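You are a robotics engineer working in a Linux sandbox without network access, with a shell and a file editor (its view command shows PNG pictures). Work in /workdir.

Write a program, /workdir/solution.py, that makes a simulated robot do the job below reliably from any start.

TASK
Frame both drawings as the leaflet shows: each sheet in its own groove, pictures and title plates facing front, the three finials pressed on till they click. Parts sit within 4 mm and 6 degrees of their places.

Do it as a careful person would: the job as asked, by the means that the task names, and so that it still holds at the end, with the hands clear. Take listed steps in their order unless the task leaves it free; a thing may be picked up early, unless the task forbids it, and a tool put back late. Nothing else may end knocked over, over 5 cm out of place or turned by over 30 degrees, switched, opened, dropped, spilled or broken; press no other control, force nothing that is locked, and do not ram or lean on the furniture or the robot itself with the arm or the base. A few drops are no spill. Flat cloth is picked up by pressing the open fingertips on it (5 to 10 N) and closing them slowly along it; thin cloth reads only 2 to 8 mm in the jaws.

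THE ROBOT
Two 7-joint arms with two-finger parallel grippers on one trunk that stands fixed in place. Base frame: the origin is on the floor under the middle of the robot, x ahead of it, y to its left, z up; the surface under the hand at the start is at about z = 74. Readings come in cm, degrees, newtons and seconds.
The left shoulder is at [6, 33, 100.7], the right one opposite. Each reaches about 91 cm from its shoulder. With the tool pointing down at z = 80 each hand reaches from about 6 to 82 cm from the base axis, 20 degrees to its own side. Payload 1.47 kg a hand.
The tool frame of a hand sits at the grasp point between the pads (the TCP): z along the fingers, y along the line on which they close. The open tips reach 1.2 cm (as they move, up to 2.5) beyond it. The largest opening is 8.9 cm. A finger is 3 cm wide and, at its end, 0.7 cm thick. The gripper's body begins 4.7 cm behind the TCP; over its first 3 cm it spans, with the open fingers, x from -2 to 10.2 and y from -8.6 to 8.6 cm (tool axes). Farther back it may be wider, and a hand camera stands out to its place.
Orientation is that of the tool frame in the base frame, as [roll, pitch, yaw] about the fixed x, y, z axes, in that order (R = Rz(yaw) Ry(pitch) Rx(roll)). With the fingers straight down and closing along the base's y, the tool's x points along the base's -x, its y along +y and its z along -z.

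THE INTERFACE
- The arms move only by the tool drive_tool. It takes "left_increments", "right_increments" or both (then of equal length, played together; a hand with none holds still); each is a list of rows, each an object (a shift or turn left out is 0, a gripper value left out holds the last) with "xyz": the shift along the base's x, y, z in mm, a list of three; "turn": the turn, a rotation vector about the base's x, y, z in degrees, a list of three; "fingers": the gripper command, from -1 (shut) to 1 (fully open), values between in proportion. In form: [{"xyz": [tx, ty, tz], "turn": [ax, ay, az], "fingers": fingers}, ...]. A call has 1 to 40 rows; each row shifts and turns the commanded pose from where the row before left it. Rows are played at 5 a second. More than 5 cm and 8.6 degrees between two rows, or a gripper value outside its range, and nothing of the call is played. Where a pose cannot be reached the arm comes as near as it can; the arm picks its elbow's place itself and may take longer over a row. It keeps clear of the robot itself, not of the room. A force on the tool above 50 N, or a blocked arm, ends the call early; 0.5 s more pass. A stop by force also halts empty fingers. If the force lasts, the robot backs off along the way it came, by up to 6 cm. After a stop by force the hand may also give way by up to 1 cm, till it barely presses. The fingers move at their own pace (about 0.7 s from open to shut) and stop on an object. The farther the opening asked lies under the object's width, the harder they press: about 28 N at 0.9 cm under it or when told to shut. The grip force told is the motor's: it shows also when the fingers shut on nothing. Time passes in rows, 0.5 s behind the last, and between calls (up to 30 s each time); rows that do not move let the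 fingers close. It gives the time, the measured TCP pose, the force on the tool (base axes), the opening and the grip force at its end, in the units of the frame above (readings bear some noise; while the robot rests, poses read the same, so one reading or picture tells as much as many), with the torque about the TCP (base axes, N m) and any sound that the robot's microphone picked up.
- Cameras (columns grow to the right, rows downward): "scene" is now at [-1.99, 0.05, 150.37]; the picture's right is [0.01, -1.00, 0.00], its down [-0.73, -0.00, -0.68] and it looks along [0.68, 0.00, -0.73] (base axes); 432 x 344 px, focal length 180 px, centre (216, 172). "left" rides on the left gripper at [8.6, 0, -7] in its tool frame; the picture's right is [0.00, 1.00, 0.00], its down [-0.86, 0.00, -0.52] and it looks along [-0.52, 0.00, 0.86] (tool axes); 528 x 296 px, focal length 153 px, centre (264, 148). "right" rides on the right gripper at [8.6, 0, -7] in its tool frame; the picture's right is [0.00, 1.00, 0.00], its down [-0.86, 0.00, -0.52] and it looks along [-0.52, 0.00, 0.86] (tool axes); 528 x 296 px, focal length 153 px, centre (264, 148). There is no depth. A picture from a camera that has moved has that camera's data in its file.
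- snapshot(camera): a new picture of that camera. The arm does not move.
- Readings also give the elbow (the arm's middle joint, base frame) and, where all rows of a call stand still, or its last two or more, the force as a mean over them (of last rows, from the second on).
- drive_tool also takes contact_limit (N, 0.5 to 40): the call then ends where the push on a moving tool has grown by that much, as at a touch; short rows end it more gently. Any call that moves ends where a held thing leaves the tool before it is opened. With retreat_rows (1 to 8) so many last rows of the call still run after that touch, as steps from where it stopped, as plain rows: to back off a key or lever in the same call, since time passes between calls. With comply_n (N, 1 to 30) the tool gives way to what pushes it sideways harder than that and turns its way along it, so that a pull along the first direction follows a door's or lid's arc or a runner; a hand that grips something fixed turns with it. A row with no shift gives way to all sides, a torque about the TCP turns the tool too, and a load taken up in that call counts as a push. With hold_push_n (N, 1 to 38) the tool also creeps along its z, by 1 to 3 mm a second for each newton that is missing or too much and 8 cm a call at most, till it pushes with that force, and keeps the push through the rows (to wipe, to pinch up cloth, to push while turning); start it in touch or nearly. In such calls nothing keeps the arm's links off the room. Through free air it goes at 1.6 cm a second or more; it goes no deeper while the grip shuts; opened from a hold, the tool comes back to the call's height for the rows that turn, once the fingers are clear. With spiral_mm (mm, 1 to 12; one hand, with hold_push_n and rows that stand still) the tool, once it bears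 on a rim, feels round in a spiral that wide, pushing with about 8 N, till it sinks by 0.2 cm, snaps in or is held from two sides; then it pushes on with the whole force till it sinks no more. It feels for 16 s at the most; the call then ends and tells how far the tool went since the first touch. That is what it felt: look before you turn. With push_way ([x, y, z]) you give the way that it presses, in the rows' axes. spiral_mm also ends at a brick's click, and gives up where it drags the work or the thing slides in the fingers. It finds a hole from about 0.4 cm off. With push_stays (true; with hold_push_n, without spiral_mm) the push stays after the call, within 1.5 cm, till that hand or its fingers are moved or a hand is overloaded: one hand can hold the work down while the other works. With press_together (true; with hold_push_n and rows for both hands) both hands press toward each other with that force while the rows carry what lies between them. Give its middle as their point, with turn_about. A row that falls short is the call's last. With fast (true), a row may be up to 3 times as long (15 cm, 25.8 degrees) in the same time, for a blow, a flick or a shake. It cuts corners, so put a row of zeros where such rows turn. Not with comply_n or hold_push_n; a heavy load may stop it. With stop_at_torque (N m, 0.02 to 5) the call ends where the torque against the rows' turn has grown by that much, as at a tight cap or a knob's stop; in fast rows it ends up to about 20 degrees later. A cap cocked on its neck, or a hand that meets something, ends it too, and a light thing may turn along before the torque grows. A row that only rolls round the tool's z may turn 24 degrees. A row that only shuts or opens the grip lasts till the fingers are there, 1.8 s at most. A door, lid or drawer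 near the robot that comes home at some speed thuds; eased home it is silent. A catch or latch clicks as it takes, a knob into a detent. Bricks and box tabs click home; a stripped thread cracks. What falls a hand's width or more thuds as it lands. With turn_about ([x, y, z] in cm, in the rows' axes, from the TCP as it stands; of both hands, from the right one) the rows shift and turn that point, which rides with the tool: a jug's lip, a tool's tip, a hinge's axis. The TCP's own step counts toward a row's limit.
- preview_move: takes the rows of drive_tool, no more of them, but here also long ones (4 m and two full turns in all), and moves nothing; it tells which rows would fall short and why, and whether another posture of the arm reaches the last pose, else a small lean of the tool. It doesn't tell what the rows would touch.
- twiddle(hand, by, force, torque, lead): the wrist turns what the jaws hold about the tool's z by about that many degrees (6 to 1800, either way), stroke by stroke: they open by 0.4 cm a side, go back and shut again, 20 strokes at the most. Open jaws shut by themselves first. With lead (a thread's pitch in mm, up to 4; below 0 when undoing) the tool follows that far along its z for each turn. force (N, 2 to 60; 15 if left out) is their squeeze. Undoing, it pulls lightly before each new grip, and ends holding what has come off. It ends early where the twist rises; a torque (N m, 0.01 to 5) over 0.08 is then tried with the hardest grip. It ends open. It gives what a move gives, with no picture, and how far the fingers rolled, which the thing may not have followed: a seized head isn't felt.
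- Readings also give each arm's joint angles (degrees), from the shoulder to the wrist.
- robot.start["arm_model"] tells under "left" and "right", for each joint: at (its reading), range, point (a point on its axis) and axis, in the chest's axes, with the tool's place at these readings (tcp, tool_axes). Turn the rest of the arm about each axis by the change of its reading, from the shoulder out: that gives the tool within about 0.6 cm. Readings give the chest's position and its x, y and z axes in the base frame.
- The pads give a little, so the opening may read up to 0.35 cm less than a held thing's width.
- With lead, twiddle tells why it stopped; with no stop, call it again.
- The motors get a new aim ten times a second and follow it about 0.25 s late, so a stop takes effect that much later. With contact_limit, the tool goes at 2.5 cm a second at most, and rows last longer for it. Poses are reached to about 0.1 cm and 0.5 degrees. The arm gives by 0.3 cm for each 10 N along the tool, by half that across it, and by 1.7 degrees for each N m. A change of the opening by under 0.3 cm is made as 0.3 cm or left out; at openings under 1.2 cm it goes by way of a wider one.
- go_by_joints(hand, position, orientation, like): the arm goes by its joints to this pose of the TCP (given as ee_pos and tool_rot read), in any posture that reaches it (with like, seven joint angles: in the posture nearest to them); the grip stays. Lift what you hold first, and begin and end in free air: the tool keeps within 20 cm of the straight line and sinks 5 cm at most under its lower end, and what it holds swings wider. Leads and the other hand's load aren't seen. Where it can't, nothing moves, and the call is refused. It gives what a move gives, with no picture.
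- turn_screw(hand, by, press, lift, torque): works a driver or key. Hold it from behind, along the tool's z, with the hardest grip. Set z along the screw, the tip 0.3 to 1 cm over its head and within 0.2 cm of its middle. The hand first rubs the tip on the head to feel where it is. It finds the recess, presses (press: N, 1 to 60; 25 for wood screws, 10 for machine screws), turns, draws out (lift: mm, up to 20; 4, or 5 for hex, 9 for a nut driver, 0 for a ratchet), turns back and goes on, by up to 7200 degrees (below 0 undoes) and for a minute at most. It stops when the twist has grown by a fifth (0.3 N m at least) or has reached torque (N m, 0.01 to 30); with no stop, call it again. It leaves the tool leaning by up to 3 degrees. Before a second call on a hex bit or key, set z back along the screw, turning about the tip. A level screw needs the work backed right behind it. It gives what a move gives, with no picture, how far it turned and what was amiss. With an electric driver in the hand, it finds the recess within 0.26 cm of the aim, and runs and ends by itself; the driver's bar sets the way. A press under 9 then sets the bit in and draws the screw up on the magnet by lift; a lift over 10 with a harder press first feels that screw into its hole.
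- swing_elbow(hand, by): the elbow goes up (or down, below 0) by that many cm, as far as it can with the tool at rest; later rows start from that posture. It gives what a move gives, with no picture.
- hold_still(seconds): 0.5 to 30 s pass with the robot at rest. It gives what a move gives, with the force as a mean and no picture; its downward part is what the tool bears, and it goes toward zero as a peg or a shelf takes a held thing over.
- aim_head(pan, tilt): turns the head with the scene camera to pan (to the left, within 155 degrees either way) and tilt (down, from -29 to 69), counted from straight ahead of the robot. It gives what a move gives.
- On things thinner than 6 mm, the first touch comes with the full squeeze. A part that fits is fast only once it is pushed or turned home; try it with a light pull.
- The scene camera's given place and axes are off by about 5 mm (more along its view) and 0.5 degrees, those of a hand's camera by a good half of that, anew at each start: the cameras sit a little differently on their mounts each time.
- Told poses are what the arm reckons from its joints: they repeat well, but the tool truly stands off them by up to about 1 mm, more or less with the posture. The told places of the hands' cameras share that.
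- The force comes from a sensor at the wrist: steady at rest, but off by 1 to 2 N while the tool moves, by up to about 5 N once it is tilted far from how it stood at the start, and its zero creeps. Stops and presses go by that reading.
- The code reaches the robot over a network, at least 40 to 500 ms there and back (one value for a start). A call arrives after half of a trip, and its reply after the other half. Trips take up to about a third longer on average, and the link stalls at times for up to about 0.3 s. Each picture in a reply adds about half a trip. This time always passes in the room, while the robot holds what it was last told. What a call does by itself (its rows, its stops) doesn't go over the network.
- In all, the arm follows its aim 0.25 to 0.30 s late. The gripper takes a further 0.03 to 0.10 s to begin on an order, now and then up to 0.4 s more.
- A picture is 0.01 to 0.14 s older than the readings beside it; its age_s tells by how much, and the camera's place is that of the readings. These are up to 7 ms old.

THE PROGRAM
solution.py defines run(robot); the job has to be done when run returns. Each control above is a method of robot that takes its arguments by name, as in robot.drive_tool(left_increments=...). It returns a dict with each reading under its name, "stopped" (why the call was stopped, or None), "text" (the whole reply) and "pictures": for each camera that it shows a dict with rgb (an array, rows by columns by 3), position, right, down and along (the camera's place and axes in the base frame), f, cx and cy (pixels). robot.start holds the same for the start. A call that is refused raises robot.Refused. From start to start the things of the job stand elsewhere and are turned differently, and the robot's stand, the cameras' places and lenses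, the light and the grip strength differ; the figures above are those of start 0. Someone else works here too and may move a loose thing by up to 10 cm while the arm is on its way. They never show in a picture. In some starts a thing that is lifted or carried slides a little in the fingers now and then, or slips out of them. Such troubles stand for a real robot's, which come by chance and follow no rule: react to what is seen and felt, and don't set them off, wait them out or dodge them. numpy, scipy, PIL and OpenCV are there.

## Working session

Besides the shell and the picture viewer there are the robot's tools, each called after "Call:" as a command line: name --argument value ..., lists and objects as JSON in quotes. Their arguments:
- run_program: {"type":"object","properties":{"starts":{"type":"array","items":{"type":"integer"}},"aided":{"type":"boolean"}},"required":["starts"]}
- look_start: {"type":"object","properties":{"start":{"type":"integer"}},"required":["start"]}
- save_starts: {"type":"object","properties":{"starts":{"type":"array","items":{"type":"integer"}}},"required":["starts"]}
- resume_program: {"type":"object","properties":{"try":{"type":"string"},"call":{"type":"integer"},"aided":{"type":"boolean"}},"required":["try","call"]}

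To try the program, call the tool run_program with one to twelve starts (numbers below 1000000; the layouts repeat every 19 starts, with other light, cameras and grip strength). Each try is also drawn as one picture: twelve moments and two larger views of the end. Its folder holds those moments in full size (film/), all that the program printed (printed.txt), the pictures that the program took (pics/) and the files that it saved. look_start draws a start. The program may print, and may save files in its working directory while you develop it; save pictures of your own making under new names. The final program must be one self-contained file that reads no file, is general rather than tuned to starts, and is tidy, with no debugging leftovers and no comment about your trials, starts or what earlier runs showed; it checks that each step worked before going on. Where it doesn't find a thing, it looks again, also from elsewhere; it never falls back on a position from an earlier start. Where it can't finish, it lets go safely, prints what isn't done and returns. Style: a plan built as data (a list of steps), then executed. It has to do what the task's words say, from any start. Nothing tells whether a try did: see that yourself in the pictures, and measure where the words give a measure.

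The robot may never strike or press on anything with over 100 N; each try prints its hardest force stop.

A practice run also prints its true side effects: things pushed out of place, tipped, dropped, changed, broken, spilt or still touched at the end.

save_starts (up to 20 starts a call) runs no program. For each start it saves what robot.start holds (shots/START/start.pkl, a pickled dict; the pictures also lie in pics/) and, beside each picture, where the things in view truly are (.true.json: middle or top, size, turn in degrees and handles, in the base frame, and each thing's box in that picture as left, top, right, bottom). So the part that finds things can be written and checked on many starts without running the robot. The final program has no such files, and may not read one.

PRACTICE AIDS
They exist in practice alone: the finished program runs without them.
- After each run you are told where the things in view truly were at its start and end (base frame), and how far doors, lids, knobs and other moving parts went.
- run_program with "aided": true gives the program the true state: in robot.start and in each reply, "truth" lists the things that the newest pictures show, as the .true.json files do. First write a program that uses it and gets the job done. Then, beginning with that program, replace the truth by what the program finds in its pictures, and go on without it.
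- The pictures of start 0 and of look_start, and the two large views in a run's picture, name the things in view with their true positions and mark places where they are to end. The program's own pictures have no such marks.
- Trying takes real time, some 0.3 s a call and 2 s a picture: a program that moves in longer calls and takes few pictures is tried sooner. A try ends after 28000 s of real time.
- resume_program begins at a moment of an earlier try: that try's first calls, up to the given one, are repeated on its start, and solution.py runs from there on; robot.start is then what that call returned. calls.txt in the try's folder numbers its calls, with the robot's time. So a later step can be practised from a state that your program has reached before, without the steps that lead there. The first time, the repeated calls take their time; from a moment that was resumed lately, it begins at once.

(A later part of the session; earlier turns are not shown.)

```bash
cd /workdir; cat src/j_plinth.py src/k_fit.py
```

```text
# ---------------------------------------------------------------------------- sliding things over the table

class Floor:
    """The room that a body has when it is slid about. A state is the place of its middle and how far it has turned."""

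    ORIGIN, FINE, CELL = np.array([0.0, -80.0]), 4, np.array([1.5, 1.5, 10.0])

    def __init__(self, shop, body, others=()):
        self.start, self.middle = body.pose, body.middle[:2]
        free = np.zeros((160 * self.FINE, 100 * self.FINE), np.uint8)
        cv2.rectangle(free, *self.cells([(TABLE_FRONT, shop.midline - SAFE_SIDE), (TABLE_BACK + 1, TABLE_SIDE)]).tolist(), 1, -1)
        for shape, at in [*shop.things(body), *others]:
            cv2.fillConvexPoly(free, cv2.convexHull(self.cells(apply(at, shape.corners)[:, :2])), 0)
        self.map = (cv2.distanceTransform(free, cv2.DIST_L2, 5) - cv2.distanceTransform(1 - free, cv2.DIST_L2, 5)) / self.FINE
        outline = apply(body.pose, body.shape.corners)[:, :2] - self.middle
        outline = outline[ConvexHull(outline).vertices] @ (1, 1j)
        self.outline = np.concatenate([np.linspace(a, b, 1 + int(abs(b - a) / 1.5)) for a, b in zip(outline, np.roll(outline, 1))])
        self.units = np.array([1, 1, np.radians(body.shape.radius / 2)])

    def cells(self, points):
        return np.round((points - self.ORIGIN) * self.FINE).astype(np.int32).clip(0, (100 * self.FINE - 1, 160 * self.FINE - 1))

    def room(self, states):
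        points = (states[..., :2] @ (1, 1j))[..., None] + np.exp(1j * np.radians(states[..., 2:])) * self.outline
        cells = self.cells(np.stack([points.real, points.imag], axis=-1))
        return self.map[cells[..., 1], cells[..., 0]].min(axis=-1)

    def pose(self, state):
        return shift(*state[:2]) @ spin(Z, state[2]) @ shift(*-self.middle) @ self.start

    def state(self, at):
        change = at @ inverse(self.start)
        return np.r_[apply(change, np.r_[self.middle, 0])[:2], bearing(change[:3, 0])]

    def courses(self, goals):
        """For each state that can be reached, cheapest first: its cost and the poses on the way to it."""
        home = np.r_[self.middle, 0]
        low = np.r_[((15, -TABLE_SIDE) - self.middle) // self.CELL[:2], -27].astype(int)
        steps = np.moveaxis(np.indices((48, int(2 * TABLE_SIDE / self.CELL[1]) + 2, 55)), 0, -1)
        states = home + (steps + low) * self.CELL
        rooms = np.array([self.room(layer) for layer in states])
        least = min(self.room(home) - 0.5, 0.3)
        tolls = np.where(rooms > least, 1 + 3 * (2 - rooms).clip(0) ** 2, np.inf).ravel()
        nodes = np.arange(rooms.size).reshape(rooms.shape)
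        pairs = [(np.delete(nodes, -1, axis).ravel(), np.delete(nodes, 0, axis).ravel()) for axis in range(3)]
        costs = np.concatenate([(tolls[a] + tolls[b]) / 2 * size for (a, b), size in zip(pairs, self.CELL * self.units)])
        graph = sparse.csr_matrix((costs, np.concatenate(pairs, axis=1)), shape=(rooms.size,) * 2)
        totals, before = dijkstra(graph, directed=False, indices=nodes[tuple(-low)], return_predecessors=True)
        goals = [goal + (0, 0, whole) for goal in goals for whole in (-360, 0, 360) if abs(goal[2] + whole) < 270]
        ends = [nodes[tuple((np.round((goal - home) / self.CELL).astype(int) - low).clip(0, np.array(nodes.shape) - 1))] for goal in goals]
        for node, goal in sorted(zip(ends, goals), key=lambda pair: totals[pair[0]]):
            if np.isfinite(totals[node]):
                chain = [node]
                while before[chain[-1]] >= 0:
                    chain.append(before[chain[-1]])
                yield totals[node], self.straightened(np.vstack([states.reshape(-1, 3)[chain[::-1]], goal]))

    def straightened(self, states):
        rooms, first, poses = self.room(states), 0, [self.start]
        while first < len(states) - 1:
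            for last in range(len(states) - 1, first, -1):
                line = np.linspace(states[first], states[last], 2 + int(np.linalg.norm((states[last] - states[first]) * self.units)))
                if self.room(line).mean() > min(rooms[first:last + 1].mean(), 2.0) - 0.3 and (
                        self.room(line).min() > min(rooms[first:last + 1].min(), 1.5) - 0.2):
                    break
            poses += map(self.pose, line[1:])
            first = last
        return poses


Shove = namedtuple("Shove", "cost hand hold course", defaults=[None] * 3)


def best_shove(shop, body, course, holds, limit=np.inf):
    """The hand and the hold by which a body is slid the farthest along a course in comfort."""
    best = Shove(limit)
    marks = sorted({*range(0, len(course), 3), len(course) - 1})
    for hand in shop.hands.values():
        obstacles, standing = shop.obstacles(hand, body), Obstacles(shop.things(body, *shop.stands))
        for hold in sorted(holds, key=lambda hold: hold.cost):
            tools, fingers = [at @ hold.tool for at in course], gripper(hold.opening)
            cost = hold.cost + 0.01 * np.dot(apart(tools[0], hand.park), (10, 1)) + 2 * body.failures(hand, tools[0])
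            if cost > best.cost or min(obstacles.gap(fingers, moved(tools[0], z * Z)) for z in (0.5, 3, 6)) < 0.4:
                continue
            cost += 15 * max(1.2 - standing.gap(fingers, tools[0]), 0)
            for joints in postures(hand, tools[0], obstacles):
                worst = strain(joints)
                for mark in marks[1:]:
                    joints = hand.chain.follow([tools[mark]], joints)
                    if joints is None or obstacles.gap(fingers, moved(tools[mark], 0.5 * Z)) < 0.4 or cost + worst > best.cost:
                        break
                    worst = max(worst, strain(joints))
                    total = cost + worst + (10 + 40 * (1 - mark / marks[-1]) if mark < marks[-1] else 0)
                    best = min(best, Shove(total, hand, hold, course[:mark + 1]), key=lambda shove: shove.cost)
    return best


def socket_holds():
    """Ways to pinch the plinth between its front and a socket, with the corner of one fingertip in the socket."""
    result = []
    for socket, tilt, side in itertools.product((0, -1, 1), (30, -30), (1, -1)):
        way = apply(spin(Y, tilt), -Z)
        corner = (socket * POST_PITCH - 0.32 * np.sign(way[0]), -2.08, -0.42)
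        tool = frame(corner, way, side * X)
        result.append(Hold(tool @ shift(1.5 * np.sign(tool[2, 0]), 0, -tip_reach(6.2)), 5.05, 6.2, 8 * abs(socket) + 2 * (tool[2, 0] < 0)))
    return result


def shove_plinth(shop, hand, hold, course):
    plinth = shop.plinth
    travel(shop, hand, above(shop, hand, course[0] @ hold.tool, hold.opening), hold.opening, [at @ hold.tool for at in course[::4]])
    anchor(shop, plinth, shop.look(hand.side), apply(course[0] @ hold.tool, 2 * Z))
    error = inverse(course[0]) @ levelled(plinth.pose, PLINTH_TOP)
    tools = [at @ blend(error, SAME, min(i / 6, 1)) @ hold.tool for i, at in enumerate(course)]
    hand.move(moved(tools[0], 1.0 * Z))
    hand.move(tools[0], pace=0.25, contact_limit=3)
    gripped = hand.pose[2, 3] < tools[0][2, 3] + 0.2
    if gripped:
        hand.fingers(0)
        gripped = abs(hand.opening - hold.width) < 0.4
        if gripped:
            with contextlib.suppress(Slipped):
                hand.move(*tools[1:], pace=0.4, contact_limit=25)
            plinth.put(levelled(hand.pose @ inverse(hold.tool), PLINTH_TOP))
        hand.fingers(hold.opening)
    hand.nudge(7 * Z, rest=1)
    if not gripped:
        raise Trouble("the plinth could not be gripped")
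    anchor(shop, plinth, shop.look(hand.side), plinth.middle)


def bring_plinth(shop):
    """Slides the plinth to where both hands work well, with its front to the robot."""
    nearest = min(body.middle[0] for body in shop.racks.values())
    place = shift(np.clip(nearest - 10, 48, 54), shop.midline, PLINTH_TOP) @ spin(Z, -90)
    for _ in range(8):
        shop.plinth.put(levelled(shop.plinth.pose, PLINTH_TOP))
        way, turn = apart(shop.plinth.pose, place)
        if way < 3.5 and turn < 8 and abs(shop.plinth.pose[1, 3] - place[1, 3]) < 1.5:
            return
        floor = Floor(shop, shop.plinth)
        _, course = next(floor.courses([floor.state(moved(place, x * X)) for x in (0, -1.5, -3)]), (None, None))
        shove = course and best_shove(shop, shop.plinth, course, socket_holds())
        if not shove or shove.hand is None:
            raise Trouble("the plinth is hemmed in")
        shove_plinth(shop, *shove[1:])
    raise Trouble("the plinth does not come to its place")


# ---------------------------------------------------------------------------- taking and fitting parts

AWKWARD, HEAVIEST = 60, 3.0


def whereabouts(shop, part):
    """The places where a lost part may be, likeliest first, each with what carries it there. Looks about as needed."""
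    spot, home = part.last_seen[:3, 3], home_of(shop, part)
    hand = shop.hands_for(spot)[0]
    park(shop, hand)
    views = [shop.look("scene")] + overview(shop, hand, spot)
    seen = hunt(shop, part, views, spot, 26)
    if seen.merit > 0.55:
        yield seen.pose, None
    near = np.linalg.norm(home[:2, 3] - spot[:2]) < 12
    if near and len(part.shunned) < 2 and seen.merit < 0.75 and presence(shop, part, views[1:], home) > 0.5:
        yield home, shop.racks[part.side]
    if 0.4 < seen.merit <= 0.55:
        yield seen.pose, None
    for hand in shop.hands_for(spot):
        views += [view for x in (45, 68) for view in overview(shop, hand, (x, 28 * hand.sign), (0, 90))]
        seen = hunt(shop, part, views)
        if seen.merit > 0.4:
            yield seen.pose, None


def locate(shop, part):
    """Makes sure of where a part is before it is reached for."""
    if part.known and (part.carrier is not None or inspect(shop, part)):
        return
    if part.known:
        part.lose()
    for at, carrier in whereabouts(shop, part):
        part.put(at if carrier else right_way_round(shop, part, [], at, part.last_seen), carrier)
        if carrier or inspect(shop, part):
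            return
        part.place = None
    raise Blocked(f"the {part.name} is not to be found")


def seat_stance(shop, hand, part):
    return Stance(shop, hand, part, seat_of(shop, part), 0.6 * part.kind.inside, part.kind.mouth + 0.4)


def best_carry(shop, part):
    """The best way to the seat: with the hand on the part's side, or with the other one where that is awkward."""
    best = None
    for extra, hand in zip((0, 12), shop.hands_for(part.middle)):
        limit = np.inf if best is None else best.cost - extra
        if limit > 18:
            carry = plan_carry(Stance(shop, hand, part, part.pose), seat_stance(shop, hand, part), limit)
            best = best if carry is None else carry._replace(cost=carry.cost + extra)
    return best


def free_place(shop, part, hand, turn):
    """A pose in which a part, turned so, rests on the table near a hand and clear of all else; or None."""
    others, at = Obstacles(shop.things(part)), turn @ pose(-part.shape.middle)
    at = moved(at, (TABLE - underside(part.shape, at)) * Z)
    spots = [moved(at, (x, y * hand.sign, 0)) for x, y in ((38, 32), (36, 42), (36, 24), (46, 46), (32, 14))]
    return next((spot for spot in spots if others.gap(part.shape, spot) > 3.5), None)


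def stops(shop, hand, part):
    """The ways to put a part down, each with what speaks against it; the last is to keep it turned as it is."""
    for cost, turn in [(0, turn) for turn in part.kind.stops] + [(25, pose(axes=part.pose[:3, :3]))]:
        place = free_place(shop, part, hand, turn)
        if place is not None:
            yield cost, Stance(shop, hand, part, place, 1.2)


def stopover(shop, part, limit):
    """A carry to a place on the table from which the part goes to its seat at less than this cost in all; or None.
    As a last resort it only brings the part into the open."""
    for hand in shop.hands_for(part.middle):
        start, seat, best = Stance(shop, hand, part, part.pose), seat_stance(shop, hand, part), None
        for cost, stop in stops(shop, hand, part):
            first = plan_carry(start, stop, limit - cost)
            if first:
                second = plan_carry(Stance(shop, hand, part, stop.at), seat, min(limit - first.cost, AWKWARD))
                cost += first.cost + (second.cost if second else 2 * AWKWARD)
                if cost < limit:
                    best, limit = first._replace(stopover=True), cost - 8
        if best is not None:
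            return best
    return None


def choose_carry(shop, part):
    """The way to the seat or, where that is awkward, to a place where the part lies better; or None."""
    carry = best_carry(shop, part)
    if part.carrier is None and part.kind.holds is SHEET_HOLDS:
        raised = best_lift(shop, part, part.pose)
        if raised.cost < min(AWKWARD, np.inf if carry is None else carry.cost - 12):
            return raised
    if carry is None or carry.cost > AWKWARD:
        carry = stopover(shop, part, np.inf if carry is None else carry.cost) or carry
    return carry


def confirm(shop, part, view):
    """Corrects a part's place by a view from just above it. Raises if it is no longer there."""
    if part.carrier is not None:
        anchor(shop, part.carrier, view, part.middle)
        there = presence(shop, part, [view], part.pose) > 0.3
    else:
        fit = fit_edges([(part.shape, SAME)], part.pose, [0.12, 0.12, 0.05, 0.3, 0.3, 1.0], [view], shop.things(part), pose(part.middle))
        overlap = Evidence([view], part.shape.colours[0], shop.things(part)).overlap(Placed(part.shape, fit.pose))
        there = fit.length < 3 or fit.share * max(overlap, 0.35 * COLOURS[part.shape.colours[0]].faint) > 0.15
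        part.put(fit.pose)
    if not there:
        part.lose()
        raise Trouble(f"the {part.name} is not where it was")


def take(shop, part, carry):
    """Grips a part and lifts it out."""
    hand, hold = carry.hand, carry.hold
    grip, way = inverse(part.pose) @ carry.take, way_out(carry.take)
    part.shunned.append((hand, carry.take))
    travel(shop, hand, above(shop, hand, carry.take, hold.opening, way), hold.opening, [at_height(carry.leave, carry.take[2, 3] + 10)])
    confirm(shop, part, shop.look(hand.side))
    goal = part.pose @ grip
    hover = moved(goal, (between(goal, hand.aim)[0] @ way - 1.2) * way)
    hand.move(*map(hand.chain.within_reach, stations(hand.aim, hover, pace=1.0)), rest=1)
    unladen = hand.force
    descent = [*map(hand.chain.within_reach, stations(hand.aim, goal, pace=0.5)[:-1]), goal]
    hand.move(*map(hand.corrected, descent), contact_limit=5)
    if hand.pose[2, 3] < goal[2, 3] + 0.35:
        if part.shape.flat and abs(part.pose[2, 1]) > 0.95:
            hand.nudge(-0.8 * Z, pace=0.12, contact_limit=1.5)
            hand.move(hand.aim @ shift(z=tip_reach(hold.opening) - tip_reach(hold.width)))
        missed = untwist(inverse(hand.pose) @ goal) * (1, 0, 1, 0, 1, 0)
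        hand.fingers(0)
        if abs(hand.opening - hold.width) < min(0.4, 0.6 * hold.width):
            part.take_up(carry, twist(missed) @ inverse(grip))
            hand.nudge(2.0 * way, pace=0.7)
            if hand.force[2] > unladen[2] - HEAVIEST:
                return
            hand.nudge(-2.0 * way, pace=0.4, contact_limit=10)
        hand.fingers(hold.opening)
    part.lose()
    hand.move(above(shop, hand, goal, hold.opening, way))
    raise Trouble(f"the {part.name} could not be gripped")


def check_grip(hand, part):
    if hand.opening < 0.12:
        raise Slipped(f"the {hand.side} hand lost the {part.name}")


def measure(shop, hand, part):
    """Looks at the frame and at how the part sits in the fingers; tells whether it is the right way round."""
    check_grip(hand, part)
    mouth = apply(seat_of(shop, part), (part.kind.mouth + part.shape.low[2]) * Z)
    views = [shop.look(hand.side)]
    anchor(shop, shop.plinth, views[0], mouth)
    if part.shape.radius > 8 and part.kind is not TOP_RAIL:
        scene = shop.look("scene")
        fit = refit(shop, shop.plinth, [scene], shop.plinth.pose, [0.15, 0.15, 0.15, 0.02, 0.02, 0.02], pose(mouth))
        if fit.share > 0.5:
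            scene.camera.offset = inverse(scene.told) @ shop.plinth.pose @ inverse(fit.pose) @ scene.pose
            views.append(scene)
    others, pieces = shop.things(part), [(part.shape, SAME)]
    pads = frame(hand.pose[:3, 3], way_out(hand.pose), hand.pose[:3, 0])
    fits = [(fit_edges(pieces, moved(hand.pose @ part.gripped, -slide * Z), part.doubt, views, others, pads), slide)
            for slide in np.arange(0, 3, 0.4)]
    wariness = fits[0][0].length * 0.035
    fit, slide = max(fits, key=lambda pair: pair[0].support - 0.35 * pair[0].length
                     - wariness * (abs(pair[1] - part.slide) + 1.5 * (pair[1] != part.slide)))
    if fit.share > 0.3:
        part.put(fit.pose, hand)
        part.slide = slide
    if part.strayed and part.faced:
        part.put(right_way_round(shop, part, views, part.pose, part.pose), hand)
    return apart(part.place, part.gripped)[1] < 90


def aim_over_seat(shop, hand, part, height, offset=(0, 0)):
    """The pose to tell the hand so that its part stands this high over the seat."""
    seat = seat_of(shop, part)
    target = min((seat @ turn for turn in part.kind.alike), key=lambda at: apart(at, part.pose)[1])
    return hand.corrected(moved(target, seat[:3, :3] @ (*offset, height)) @ inverse(part.place))


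def height_over_seat(shop, part):
    return (inverse(seat_of(shop, part)) @ part.pose)[2, 3]


def lowest_height(shop, hand, part):
    """How near to its seat the part can be brought before the fingers meet something."""
    obstacles = shop.obstacles(hand, part)
    return next((z for z in np.arange(-0.8, part.kind.mouth, 0.1)
                 if obstacles.gap(gripper(round(hand.opening, 1)), aim_over_seat(shop, hand, part, z)) > 0.1), part.kind.mouth)


def hover_over_seat(shop, hand, part):
    """Where the hand holds its part to look at it and at its seat. The rail is held in front, or it would hide the pins."""
    carry = part.carry
    leave = min(seat_stance(shop, hand, part).tools(carry.hold), key=lambda tool: apart(tool, carry.leave)[1], default=carry.leave)
    aside = -4.5 * shop.plinth.pose[:3, 1] * (part.kind is TOP_RAIL)
    return above(shop, hand, moved(leave, aside + (part.kind.mouth + SLIDE - 2.0) * Z), carry.hold.opening)


def insert(shop, hand, part):
    """Lowers the held part into its seat; where it meets a rim, tries beside that spot."""
    kind, firmness = part.kind, 0.6 if part.kind.name == "plate" else 1.0
    if kind is TOP_RAIL:
        hand.move(aim_over_seat(shop, hand, part, height_over_seat(shop, part)))
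    hand.move(aim_over_seat(shop, hand, part, kind.mouth + 1.0), pace=1.0, contact_limit=5)
    for count in range(24):
        if count == 12:
            part.doubt = np.maximum(part.doubt, (0.12, 0, 0, 0, min(10 / part.shape.radius, 3.0), 0))
        if count % 6 == 0:
            hand.move(rest=1)
            measure(shop, hand, part)
        offset = 0.6 * np.sqrt(count) * heading(137.5 * count)[:2] * kind.play
        floor = lowest_height(shop, hand, part)
        hand.move(aim_over_seat(shop, hand, part, kind.mouth + 0.35, offset), pace=1.0, rest=1)
        first = max(floor, kind.mouth - 1.2)
        met = hand.move(aim_over_seat(shop, hand, part, first, offset), pace=0.2 * firmness, contact_limit=3.5 * firmness)
        if not met and first > floor:
            hand.nudge((floor - first) * Z, pace=0.5 if first - floor > 2 else 0.2, contact_limit=6)
        check_grip(hand, part)
        if height_over_seat(shop, part) < kind.inside:
            return
        hand.nudge((kind.mouth + 0.5 - height_over_seat(shop, part)) * Z, pace=1.0)
    raise Trouble(f"the {part.name} does not go in")


def let_go(hand, opening):
    hand.fingers(opening)
    hand.nudge(1.5 * way_out(hand.aim), pace=0.7)


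def withdraw(shop, hand, opening):
    hand.move(above(shop, hand, hand.aim, opening, way_out(hand.aim)), rest=1)


def set_down(shop, hand, part, goal):
    """Lowers the held part onto the table, with the hand near the given pose."""
    opening = part.carry.hold.opening
    travel(shop, hand, above(shop, hand, moved(goal, 1.5 * Z), opening))
    hand.move(hand.corrected(moved(goal, -0.5 * Z)), pace=0.25, contact_limit=3)
    check_grip(hand, part)
    part.put(goal @ part.place)
    let_go(hand, opening)
    withdraw(shop, hand, opening)


def put_aside(shop, hand, part):
    """Puts the held part down in the way that suits the grip best."""
    hold, best = part.carry.hold._replace(tool=inverse(part.place)), Grasp(np.inf, None)
    for cost, stop in stops(shop, hand, part):
        grasp = stop.grasp(hold)
        if cost + grasp.cost <= best.cost:
            best = Grasp(cost + grasp.cost, stop.at @ hold.tool if grasp.tool is None else grasp.tool)
    if best.tool is None:
        raise Trouble(f"there is no room to put the {part.name} down")
    set_down(shop, hand, part, best.tool)


def check_seated(shop, hand, part):
    view = shop.look(hand.side)
    anchor(shop, shop.plinth, view, part.middle)
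    if presence(shop, part, [view], part.pose) < 0.3:
        part.lose()
        raise Trouble(f"the {part.name} is not in its place")


def deliver(shop, hand, part):
    """Takes the held part to its seat, or to the place where it is to be taken anew."""
    part.shunned.clear()
    if part.carry.stopover:
        set_down(shop, hand, part, part.carry.leave)
        return
    travel(shop, hand, hover_over_seat(shop, hand, part))
    if not measure(shop, hand, part):
        put_aside(shop, hand, part)
        return
    insert(shop, hand, part)
    part.place, part.carrier = part.seat, shop.plinth
    let_go(hand, part.carry.hold.opening)
    check_seated(shop, hand, part)
    withdraw(shop, hand, part.carry.hold.opening)


def fit_part(shop, name):
    """Takes a part from where it is and puts it into its seat."""
    part = shop.parts[name]
    for _ in range(7):
        if not part.held:
            locate(shop, part)
            if part.carrier is shop.plinth:
                return
            carry = choose_carry(shop, part)
            if carry is not None:
                (take if carry.lift is None else raise_sheet)(shop, part, carry)
            elif part.carrier is None and (part.shape.flat or part.put_off):
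                drag(shop, part)
            else:
                part.put_off = True
                raise Blocked(f"the {name} cannot be taken as it lies")
        if part.held:
            deliver(shop, part.carrier, part)
    if part.carrier is not shop.plinth:
        raise Trouble(f"the {name} does not come to lie well")


def press_finial(shop, name):
    """Presses a finial down with the shut fingertips till it clicks."""
    fit_part(shop, name)
    part = shop.parts[name]
    top = apply(part.pose, FINIAL.high[2] * Z)
    hand = shop.hands_for(top + 3 * SIGNS[part.side] * Y)[0]
    touch = pointing_down(top + tip_reach(0) * Z, bearing(top - hand.chain.points[0]))
    travel(shop, hand, above(shop, hand, touch, 3.0), 3.0)
    check_seated(shop, hand, part)
    touch = pose(apply(part.pose, FINIAL.high[2] * Z) + tip_reach(0) * Z, touch[:3, :3])
    hand.move(moved(touch, 1.2 * Z), opening=0.0, rest=3)
    free = hand.force
    shop.link.heard("snap")
    hand.move(moved(touch, -0.6 * Z), pace=0.2, contact_limit=3)
    start, clicked = hand.pose, False
    for _ in range(16):
        clicked, push = shop.link.heard("snap"), (hand.force - free)[2]
        if clicked or push > 46.5 or hand.pose[2, 3] < touch[2, 3] - 1.5:
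            break
        drift = (start[:3, 3] - hand.pose[:3, 3]) * (1, 1, 0)
        hand.nudge(drift - np.clip((48 - push) * 0.04, 0.1, 0.4) * Z, pace=0.12, rest=1)
    hand.move(moved(start, 0.5 * Z), pace=0.7)
    hand.move(above(shop, hand, start, 0.0))
    if not clicked:
        raise Trouble(f"the {name} did not click")
```

```bash
cd /workdir; cat src/l_sheets.py src/z_plan.py; cat devlog.py
```

```text
# ---------------------------------------------------------------------------- parts that cannot be gripped as they lie

FINGERTIP, FINGER_GIVE, BITE, RAISED, STAND_OFF = 0.7, 0.35, 1.5, 62.0, 2.5

# path: tool poses from free air to the grip
Lift = namedtuple("Lift", "path opening hold pried")


class Edge:
    """The top edge of a lying sheet. It is raised about the hinge: a frame on the lower face at the
    sheet's foot, with z toward the top and y out of the upper face."""

    def __init__(self, at, aside, camera):
        self.at, self.camera = at, camera
        self.hinge = at @ (SAME if at[2, 1] > 0 else HALF_TURN) @ shift(aside, -SHEET_THICKNESS / 2)
        self.slope = np.degrees(np.arctan2(self.hinge[2, 2], self.hinge[2, 1]))

    def tool(self, slope, pitch, depth, gap, opening, above=0.0):
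        """The tool at a pitch, with the edge at a slope, `depth` inside the fingertips and `gap` over the lower pad."""
        corner = self.hinge @ spin(X, self.slope - slope) @ shift(0, above, SHEET_HEIGHT)
        return corner @ spin(X, slope - pitch) @ spin(Y, 180) @ shift(0, opening / 2 - gap, depth - tip_reach(opening)) @ self.camera

    def ending(self, path, slope, opening, pried=False):
        grip = self.tool(slope, slope, BITE, (opening - SHEET_THICKNESS) / 2, opening)
        raised = self.hinge @ spin(X, self.slope - slope) @ inverse(self.hinge) @ self.at
        return Lift(path + [grip], opening, Hold(inverse(raised) @ grip, SHEET_THICKNESS, 2.2, 0), pried)

    def scoop(self, pitch, depth, opening=3.0):
        """With one finger under an edge that is off the ground, and up with it."""
        hook = [self.tool(self.slope, pitch, inside, 0.25, opening) for inside in (depth - 3.5, depth)]
        arc = [self.tool(*angles, depth, 0.0, opening) for angles in np.linspace((self.slope + 3, pitch), (RAISED - 6, RAISED), 9)]
        return self.ending(hook + arc, RAISED, opening)

    def pry(self, away, opening=4.0):
        """A flat sheet is pushed against a rack and up with the back of one finger, and sinks onto the other."""
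        def pushing(slope, depth=0.0, beyond=0.0):
            pitch = np.interp(slope, (10, 80), (90, 55))
            return self.tool(slope, pitch, depth, opening + FINGERTIP + beyond, opening, SHEET_THICKNESS / 2)

        path = [pushing(0, depth, away + 1.5) for depth in (-2.5, 0)] + [pushing(slope) for slope in np.linspace(0, 80, 33)]
        return self.ending(path + [moved(path[-1], 0.6 * Z)], RAISED + 8, opening, True)


def rack_sides(shop):
    """The poses of a sheet that lies on the table with its foot against the middle of a side of a rack."""
    return [levelled(rack.pose, TABLE + SHEET_THICKNESS / 2) @ spin(Z, 90 * quarter) @ frame(rack.shape.high[quarter % 2] * X, X, Y)
            for rack in shop.racks.values() for quarter in range(4)]


def facing_like(at, other):
    return at if at[2, 1] * other[2, 1] > 0 else at @ HALF_TURN


def lies_flat(part, at):
    return part.kind.holds is SHEET_HOLDS and apply(at, part.shape.corners)[:, 2].max() < TABLE + 0.9


def lifts(shop, part, lying):
    """The ways to raise a sheet that lies at a pose, each with what speaks against it."""
    for at, camera in itertools.product(ways_up(part, lying), (SAME, HALF_TURN)):
        if lies_flat(part, at):
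            for side in rack_sides(shop):
                along, _, away = apply(inverse(side) @ at, SHEET_HEIGHT * Z) - SHEET_HEIGHT * Z
                if abs(along) < 9.5 and -0.5 < away < 2 * STAND_OFF and at[:3, 2] @ side[:3, 2] > 0.98:
                    yield 0, Edge(facing_like(side @ shift(along), at), 0, camera).pry(away)
        elif -0.05 < at[2, 2] < 0.8 and abs(at[2, 0]) < 0.2:
            for aside, pitch, depth in itertools.product(both_ways(0, 2.5), (55, 45, 35), (1.2, 0.8)):
                yield 3 * abs(aside) + 0.2 * (55 - pitch) + 15 * (1.2 - depth), Edge(at, aside, camera).scoop(pitch, depth)


def effort_along(hand, lift, obstacles):
    """What speaks against the path of a lift; infinite where the gripper has no room or the arm fails."""
    marks = lift.path[:2] + lift.path[2:-1:len(lift.path) // 8] + lift.path[-1:]
    gaps = []
    for tool in marks + [moved(marks[0], z * Z) for z in RISES[1:]]:
        gaps.append(obstacles.gap(gripper(lift.opening), tool))
        if gaps[-1] < 0.1 or lean(tool) > MOST_LEAN:
            return np.inf
    ends = [(joints, hand.chain.follow(marks, joints)) for joints in postures(hand, marks[0], obstacles)]
    return min((max(strain(first), strain(last)) for first, last in ends if last is not None), default=np.inf) + 3 / np.mean(gaps)


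def best_lift(shop, part, lying):
    """The best way to raise a sheet that lies at a pose and to carry it to its seat."""
    best = Carry(np.inf)
    for hand in shop.hands.values():
        seat = seat_stance(shop, hand, part)
        for cost, lift in sorted(lifts(shop, part, lying), key=lambda pair: pair[0]):
            if cost < best.cost:
                cost += part.failures(hand, lift.path[-1]) + effort_along(hand, lift, seat.obstacles)
            if cost < best.cost and cost + seat.grasp(lift.hold).cost < best.cost:
                grasp = seat.grasp(lift.hold)
                best = Carry(cost + grasp.cost, hand, lift.hold, lift.path[-1], grasp.tool, lift=lift)
    return best


def raise_sheet(shop, part, carry):
    """Raises the top edge of a lying sheet and grips it."""
    hand, lift, path = carry.hand, carry.lift, carry.lift.path
    part.shunned.append((hand, path[-1]))
    travel(shop, hand, above(shop, hand, moved(path[0], -3 * Z), lift.opening), lift.opening, path[1::8] + path[-1:])
    hand.move(path[0], rest=1)
    if lift.pried:
        if not hand.move(hand.corrected(moved(path[1], -0.6 * Z)), pace=0.2, contact_limit=1.5):
            hand.nudge(0.7 * Z, rest=1)
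        error = between(path[1], hand.pose)[0] * Z + FINGER_GIVE * unit(between(path[1], path[2])[0])
        path = [moved(tool, error) for tool in path]
        told = [*map(hand.corrected, path)]
        blocked = hand.move(*told[1:3], pace=0.4, contact_limit=8) or hand.move(*told[3:-1], pace=1.0, rest=3, contact_limit=12)
    else:
        blocked = hand.move(hand.corrected(path[1]), pace=0.4, rest=1, contact_limit=5)
        told = [*map(hand.corrected, path)]
        blocked = blocked or hand.move(*told[1:-1], pace=0.6, rest=3, contact_limit=4)
    if not blocked:
        hand.move(told[-1], pace=0.8, contact_limit=6)
        hand.fingers(0)
        if abs(hand.opening - SHEET_THICKNESS) < 0.18:
            part.take_up(carry, inverse(carry.hold.tool), 0.3, 2.5)
            part.gripped = shift(z=-0.4) @ part.place
            hand.nudge(2.0 * Z, pace=0.7)
            return
    hand.move(above(shop, hand, hand.aim, lift.opening), opening=lift.opening, pace=0.7)
    raise Trouble(f"the {part.name} could not be raised")


def courses_to_rack(shop, part, floor):
    """The best ways over the table to where a flat sheet is pried up, each with what speaks against it."""
    goals = [floor.state(facing_like(side @ shift(along, 0, STAND_OFF), at) @ inverse(at) @ part.pose)
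             for side in rack_sides(shop) for along in both_ways(0, 4, 7) for at in ways_up(part, part.pose)]
    best = np.inf
    for length, course in floor.courses([goal for goal in goals if floor.room(goal) > 1.0]):
        if 0.3 * length > best + 12:
            break
        cost = 0.3 * length + best_lift(shop, part, course[-1]).cost
        best = min(best, cost)
        yield cost, course


def courses_off(shop, part, floor):
    """The straight ways on which a part comes clear of what it rests on, each with what speaks against it."""
    others = Obstacles(shop.things(part))
    least = min(others.gap(part.shape, part.pose), 0) - 0.2
    for way in map(heading, bearing(max(part.pose[:3, :3].T, key=lambda axis: np.hypot(*axis[:2]))) + np.arange(0, 360, 15)):
        course = [moved(part.pose, step * way) for step in range(25)]
        course = list(itertools.takewhile(lambda at: others.gap(part.shape, at) > least, course))
        costs = [steps + 10 * max(3 - floor.room(floor.state(at)), 0) for steps, at in enumerate(course)][4:]
        if costs:
            yield min(costs), course[:5 + np.argmin(costs)]


def edges_of(part):
    """For each edge of a flat part, the step from its middle to the edge and the edge's direction."""
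    (across, up), (width, height) = part.pose[:3, ::2][:, :2].T, (part.shape.high - part.shape.low)[::2]
    return [(end * size / 2 * axis, other) for axis, other, size in ((across, up, width), (up, across, height)) for end in (-1, 1)]


def fingertips_at(spot, side, tilt, opening, way=None):
    """The tool pose with the lowest corners of the fingertips on a spot or, given a way, a little short of it."""
    tool = pointing_down((0, 0, 0), side, tilt)
    tips = apply(tool, corners((-1.5, 1.5), both_ways(opening / 2 + FINGERTIP), [tip_reach(opening)]))
    low = tips[tips[:, 2] < tips[:, 2].min() + 0.1].mean(axis=0)
    return moved(tool, spot - low - (0 if way is None else (((tips - low) @ way).max() + 0.8) * way))


def pushing_holds(shop, part, way):
    """Ways to set the fingertips behind the edge of a flat part that trails as it moves along a way."""
    out, along = min(edges_of(part), key=lambda edge: edge[0] @ way / np.linalg.norm(edge[0]))
    ahead, spot, itself = unit(-out * (1, 1, 0)), part.middle + out, Obstacles([part.placed])
    ground = shop.ground(circle(*spot - 1.5 * ahead, 1.0))[:, 2].max() + 0.1
    styles = [(0.0, (90, -90), 6), (0.0, (0, 180), 10)]
    if abs(along[2]) < 0.3 and part.shape.radius > 8:
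        styles.append((6.0, (0, 180), 0))
    for (opening, sides, cost), z, tilt in itertools.product(styles, {ground, max(ground, spot[2] - 1)}, both_ways(0, 15, 30)):
        for side in sides:
            tool = fingertips_at(np.r_[spot[:2], z], bearing(ahead) + side, tilt, opening, ahead)
            if ahead @ way > 0.9 and z < spot[2] + 0.05 and min(itself.gap(gripper(opening), moved(tool, rise * Z)) for rise in RISES) > 0.2:
                yield Hold(inverse(part.pose) @ tool, 0.0, opening, cost + 0.2 * abs(tilt) + 2 * (z - ground) + 150 * (1 - ahead @ way))


def pressing_holds(part, course):
    """Ways to press on a part. A sheet is pressed with the corners of the open fingertips, best at its high end and
    where they stay on it as they creep; anything else with the shut fingertips."""
    size, back = part.shape.high - part.shape.low, inverse(part.pose)
    if part.kind.holds is not SHEET_HOLDS:
        for share, side, tilt in itertools.product(both_ways(0.05, 0.22), range(0, 360, 30), both_ways(8, 30, 45)):
            spot = part.middle + share * size.max() * part.pose[:3, size.argmax()] + size.min() / 2 * Z
            spot -= part.shape.flat * tilt / 60 * heading(side)
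            yield Hold(back @ fingertips_at(spot, side, tilt, 0.0), size.min(), 0.0, 20 + 20 * abs(share) + 0.1 * abs(tilt))
        return
    for (out, along), share, opening in itertools.product(edges_of(part), (0.2, 0.55, 0.87), (FULL_OPENING, 5.0)):
        spots = apply(back, part.middle + share * out + np.outer((-1, 1), along) * (opening + FINGERTIP) / 2)
        if abs(part.pose[2, 1]) > 0.8 and abs(along[2]) < 0.1 and part.shape.distance(spots).max() < 0:
            steps = np.array([apply(inverse(a) @ b, spots) - spots for a, b in zip(course, course[1:])])
            crept = spots + 1.5 * steps / np.linalg.norm(steps + 1e-6, axis=2, keepdims=True) * (1, 0, 1)
            cost = 25 + 30 * (part.shape.distance(crept) > 0).mean() + 2 * (FULL_OPENING - opening)
            cost += 6 * (part.middle[2] - TABLE) - 8 * share * out[2]
            for side, tilt in itertools.product((0, 180), both_ways(8, 25)):
                tool = fingertips_at(part.middle + share * out + size.min() / 2 * Z, bearing(out) + side, tilt, opening)
                yield Hold(back @ tool, size.min(), opening, cost + 0.3 * abs(tilt))


def tipping(shop, part):
    """The shove that draws the top edge of a leaning sheet over its foot, as one tips a book."""
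    up = max((out for out, _ in edges_of(part)), key=lambda out: out[2])
    course = [moved(part.pose, step) for step in np.linspace(0, -2 * up * (1, 1, 0), 12)]
    tools = [pointing_down(part.middle + up + tip_reach(0) * Z, bearing(up) + side) for side in range(0, 360, 45)]
    return best_shove(shop, part, course, [Hold(inverse(part.pose) @ moved(tool, 0.3 * Z), SHEET_THICKNESS, 0.0, 0) for tool in tools])


def best_slide(shop, part):
    """How best to shift a part: a flat sheet to a rack, a leaning one upright, or else into the open."""
    floor, best, plans = Floor(shop, part, shop.cloth), Shove(np.inf), [courses_off]
    if lies_flat(part, part.pose):
        hemmed = floor.room(floor.state(part.pose)) < (0.7 if len(part.shunned) % 3 == 2 else -1.2)
        plans.insert(int(hemmed), courses_to_rack)
    elif part.kind.holds is SHEET_HOLDS and 0.15 < abs(part.pose[2, 1]) < 0.45 and len(part.shunned) < 4:
        best = tipping(shop, part)
    for courses in plans:
        if best.hand is not None:
            break
        for cost, course in sorted(courses(shop, part, floor), key=lambda pair: pair[0]):
            if cost < best.cost:
                touches = [*pressing_holds(part, course)]
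                if part.shape.flat and courses is not courses_to_rack:
                    touches += pushing_holds(shop, part, unit(between(course[0], course[-1])[0]))
                shove = best_shove(shop, part, course, touches, best.cost - cost)
                best = best if shove.hand is None else shove._replace(cost=shove.cost + cost)
    return best


def drag(shop, part):
    """Slides a part under the fingertips or before them."""
    _, hand, hold, course = best_slide(shop, part)
    if hand is None:
        raise Blocked(f"the {part.name} cannot be moved as it lies")
    tools, pressed = [at @ hold.tool for at in (*course, blend(*course[-2:], 1 + FINGER_GIVE))], hold.width > 0
    part.shunned.append((hand, tools[0]))
    travel(shop, hand, above(shop, hand, tools[0], hold.opening), hold.opening, tools[::4])
    touched = hand.move(hand.corrected(moved(tools[0], -(2.0 if pressed else 0.5) * Z)), pace=0.3, contact_limit=1.5)
    with contextlib.suppress(Slipped):
        if pressed:
            hand.move(*[at_height(tool, hand.aim[2, 3]) for tool in tools[:1] * 3 + tools], pace=0.8, hold_push_n=5, push_way=[0, 0, -1])
            hand.aim = hand.pose
        else:
            hand.nudge((0.1 if touched else 0.5) * Z, rest=1)
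            hand.nudge(between(tools[0], tools[-1])[0], pace=0.5, contact_limit=3.5)
        hand.nudge(1.5 * Z)
    part.put(course[-1])
    hand.move(above(shop, hand, hand.aim, hold.opening))


# ---------------------------------------------------------------------------- the plan

Step = namedtuple("Step", "stage words action arguments")
TRIES, ROUNDS = 4, 3


def clear_hands(shop):
    for hand in shop.hands.values():
        park(shop, hand)


def make_plan():
    """The steps in the leaflet's order. Those of one stage may be done in any order."""
    def stage(kind, places, action=fit_part):
        return [Step(kind, f"fit the {place} {kind}", action, (f"{place} {kind}",)) for place in places]

    return [Step("survey", "find the kit", survey, ()),
            Step("plinth", "set the plinth ready", bring_plinth, ()),
            *stage("post", ("left", "right", "middle")),
            *stage("backing", SIGNS),
            *stage("drawing", SIGNS),
            *stage("mount", SIGNS),
            *stage("pane", SIGNS),
            *stage("rail", ("top",)),
            *stage("finial", ("right", "left", "middle"), press_finial),
            *stage("title plate", SIGNS),
            Step("end", "take the hands clear", clear_hands, ())]


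def regain(shop):
    """After trouble: takes the hands out of the way and looks for what has been moved."""
    for hand in shop.hands.values():
        hand.aim = hand.pose
        for part in shop.carried_by(hand):
            if hand.opening < 0.12:
                part.lose()
    clear_hands(shop)
    find_stands(shop)


def empty_hands(shop):
    """Puts down what a hand still holds and takes the hands clear."""
    with contextlib.suppress(Trouble):
        for part in shop.parts.values():
            if part.held:
                put_aside(shop, part.carrier, part)
        clear_hands(shop)


def attempt(shop, step):
    """Does one step, trying again after trouble; tells whether it is done."""
    for _ in range(TRIES):
        try:
            step.action(shop, *step.arguments)
            return True
        except Trouble as trouble:
            print(f"{step.words}: {trouble}")
            if isinstance(trouble, Blocked):
                break
        with contextlib.suppress(Trouble):
            regain(shop)
    empty_hands(shop)
    return False


def run(robot):
    shop, waiting = Shop(robot), make_plan()
    while waiting:
        stage = [step for step in waiting if step.stage == waiting[0].stage]
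        for step in stage * ROUNDS:
            if step in waiting and attempt(shop, step):
                waiting.remove(step)
        if any(step in waiting for step in stage):
            print("Not done: " + "; ".join(step.words for step in waiting))
            return
    print("The frame is built.")


# ---- dev logging
import pickle as _pk, time as _tm, traceback as _tb
np.set_printoptions(precision=2,suppress=True,linewidth=200)
_LOG=open('log.txt','w'); _N=[0,0]; _S=[None]
def _log(*a): _LOG.write(' '.join(map(str,a))+'\n'); _LOG.flush()
def _state(shop):
    def car(b): return None if b.carrier is None else getattr(b.carrier,'name',None) or b.carrier.side
    return {'bodies':{b.name:(b.place,car(b),getattr(b,'last_seen',None),getattr(b,'gripped',None),getattr(b,'doubt',None)) for b in [shop.plinth,shop.leaflet,*shop.racks.values(),*shop.parts.values()]},
            'pics':{n:p.picture for n,p in shop.parts.items()},'cloth':[t.pose for t in shop.cloth],'cams':{n:(c.offset,c.white) for n,c in shop.cameras.items()},'aims':{n:h.aim for n,h in shop.hands.items()}}
_call=Link.call
def _c(self,name,**k):
    _N[1]+=1; o=_call(self,name,**k); sd=k.get('hand') or ('left' if 'left_increments' in k else 'right'); rows=k.get(sd+'_increments',[])
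    _log(f"   c{_N[1]} t{o['t']:.1f} {name[:5]} {sd[0]} n{len(rows)}",o[sd+'_ee_pos'],'F',o[sd+'_contact_force'],'op',o[sd+'_opening'],(o['stopped'] or '')[:45],o.get('heard') or '')
    return o
Link.call=_c
_ask=Link.ask
def _a(self,name,**k):
    if name!='preview_move': return _ask(self,name,**k)
    _N[1]+=1; o=_ask(self,name,**k)
    if any('short' in x for x in o): _log(f'  PREVIEW c{_N[1]} n{len([*k.values()][0])}',o['text'][:200])
    return o
Link.ask=_a
def _look(self,name):
    _S[0]=self; got={}
    rb=self.link.robot
    class P:
        def snapshot(_,camera): got['o']=rb.snapshot(camera=camera); return got['o']
    self.link.robot=P()
    try: v=_look0(self,name)
    finally: self.link.robot=rb
    _N[0]+=1; _N[1]+=1; v.n=_N[0]; v.truth=got['o'].get('truth'); _T[0]=v.truth
    _pk.dump({'pic':got['o']['pictures'][name],'cam':name,'last':{k:x for k,x in self.link.last.items() if k not in('pictures','arm_model')},'truth':v.truth,'state':_state(self)},open(f'v{_N[0]:03d}.pkl','wb'))
    _log(f'   c{_N[1]} view {_N[0]} {name}'); return v
_look0=Shop.look; Shop.look=_look; _T=[None]
def _err(b):
    if not _T[0] or not b.known: return ''
    key={'drawing':'study','pane':'pane','plate':'plate','plinth':'plinth'}.get(getattr(getattr(b,'kind',None),'name','plinth'),getattr(getattr(b,'kind',None),'name',''))
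    m=b.middle if b.shape is not PLINTH else apply(b.pose,-1.2*Z); c=[t for t in _T[0] if key in t['name']]
    if not c: return ''
    t=min(c,key=lambda t:np.linalg.norm(m-t['centre'])); return f"err {m-t['centre']} yaw {wrap(bearing(b.pose[:3,0])-t['yaw']):.1f} tilt {t['tilt']}"
def _wrap(name,fmt):
    f=globals()[name]
    def g(*a,**k):
        t0=_tm.process_time(); pre=fmt(a,None,True) if fmt.__code__.co_argcount==3 else None
        try: r=f(*a,**k)
        except Trouble as e: _log(f' !{name}: {e}'); raise
        _log(f' {name}',fmt(a,r,pre) if fmt.__code__.co_argcount==3 else fmt(a,r),f'[{_tm.process_time()-t0:.1f}s]'); return r
    globals()[name]=g
_wrap('anchor',lambda a,r:f'{a[1].name} share {r.share:.2f} len {r.length:.0f} at {a[1].pose[:3,3]} {bearing(a[1].pose[:3,0]):.1f} '+(_err(a[1]) if a[1].shape is PLINTH else ''))
_wrap('presence',lambda a,r:f'{a[1].name} {r:.2f}')
_wrap('hunt',lambda a,r:f'{a[1].name} {r.merit:.2f} {apply(r.pose,a[1].shape.middle)} up {r.pose[2,:3]}')
_wrap('best_way_round',lambda a,r:f'{a[1].name} {r.merit:.2f} {apply(r.pose,a[1].shape.middle)} up {r.pose[2,:3]}')
_wrap('stripes',lambda a,r:f'{r}')
_wrap('inspect',lambda a,r:f'{a[1].name} {r} '+_err(a[1]))
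_wrap('find_stand',lambda a,r:f'{a[1].name} {r} '+(f'{a[1].pose[:3,3]} {bearing(a[1].pose[:3,0]):.1f}' if r else ''))
_wrap('learn_mount',lambda a,r:f'{untwist(a[1][0].camera.offset)}')
_wrap('best_slide',lambda a,r:r.hand and f'{r.hand.side} cost {r.cost:.0f} {"press" if r.hold.width else "push"} op {r.hold.opening} lean {lean(r.course[0]@r.hold.tool):.0f} by {between(r.course[0],r.course[-1])[0]}')
_wrap('choose_carry',lambda a,r:r is not None and f'{r.hand.side} cost {r.cost:.1f} hold {r.hold.cost} w {r.hold.width} cam {bearing(r.take[:3,0]):.0f} lean {lean(r.take):.0f} -> {bearing(r.leave[:3,0]):.0f} {lean(r.leave):.0f} {bool(r.stopover)}'+(f' LIFT op {r.lift.opening}' if r.lift else ''))
_wrap('best_lift',lambda a,r:f'{apply(a[2],a[1].shape.middle)} {r.cost:.1f} '+(f'{r.hand.side} pry {r.lift.pried} lean {lean(r.lift.path[1]):.0f}' if r.hand else ''))
_wrap('resemblance',lambda a,r:f'{r:.2f}')
_wrap('drag',lambda a,r:f'{a[1].middle} {bearing(a[1].pose[:3,2]):.0f}')
_wrap('measure',lambda a,r,pre:a[2].place.copy() if pre is True else f'{a[2].name} moved in tool {untwist(a[2].place@inverse(pre))} over seat {untwist(inverse(seat_of(a[0],a[2]))@a[2].pose)[:5]} '+_err(a[2]))
_attempt=attempt
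def attempt(shop,step):
    _S[0]=shop
    if _FROM:
        if step.words!=_FROM[0]: return True
        st=_pk.loads(_FROM.pop()); _FROM.clear()
        B={b.name:b for b in [shop.leaflet,shop.plinth,*shop.racks.values(),*shop.parts.values()]}; B.update(shop.hands); B['rail']=B['top rail']
        for n,(pl,car,ls,gr,*db) in st['bodies'].items(): B[n].place,B[n].carrier,B[n].last_seen,B[n].gripped,B[n].doubt=pl,B.get(car),ls,gr,(db or [None])[0]
        for n,(o,w) in st['cams'].items(): shop.cameras[n].offset,shop.cameras[n].white=o,w
        for n,p in st.get('pics',{}).items(): B[n].picture=p
        shop.cloth=[Placed(TUFT,p) for p in st.get('cloth',[])]
        for n,a in st['aims'].items(): shop.hands[n].aim=a
        if not shop.leaflet.known: shop.leaflet.put(shift(max(b.middle[0] for b in shop.racks.values()) + 15.7, shop.midline, TABLE) @ spin(Y, 30) @ spin(Z, -90))
    _log('STEP',step.words,f'c{_N[1]}'); _pk.dump(_state(shop),open(f'state_c{_N[1]}.pkl','wb'))
    ok=_attempt(shop,step); _log('DONE' if ok else 'FAILED',step.words)
    return ok or (_SKIP and 'post' not in step.words and 'kit' not in step.words and 'plinth' not in step.words)
_FROM=[]; _SKIP=False
_regain=regain
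def regain(shop):
    _log(' REGAIN'); _regain(shop)
_wrap('insert',lambda a,r:f'{a[2].name} height {height_over_seat(a[0],a[2]):.2f}')
_run=run
def run(robot):
    _pk.dump({k:v for k,v in robot.start.items() if k!='pictures'},open('start.pkl','wb'))
    try: _run(robot)
    except SystemExit: pass
    except Exception: print(_tb.format_exc()[-900:]); _log(_tb.format_exc())
    print('calls',_N[1],'views',_N[0],'cpu',round(_tm.process_time()))
_cs=check_seated
def check_seated(shop,hand,part):
    got=[]; lk=shop.look; shop.look=lambda n:(got.append(lk(n)),got[-1])[1]
    try: _cs(shop,hand,part)
    finally:
        del shop.look
        if got and part.known:
            at=part.pose; f=fit_edges([(part.shape,SAME)],at,[0.25,0.25,0.3,3,2,2] if part.shape.radius<5 else [0.2,0.2,0.3,1,0.5,1],got,shop.things(part),pose(part.middle))
            _log(f' seated {part.name} share {f.share:.2f} len {f.length:.0f} off {apply(inverse(at)@f.pose,part.shape.middle)-part.shape.middle} {apart(at,f.pose)[1]:.1f}')
```

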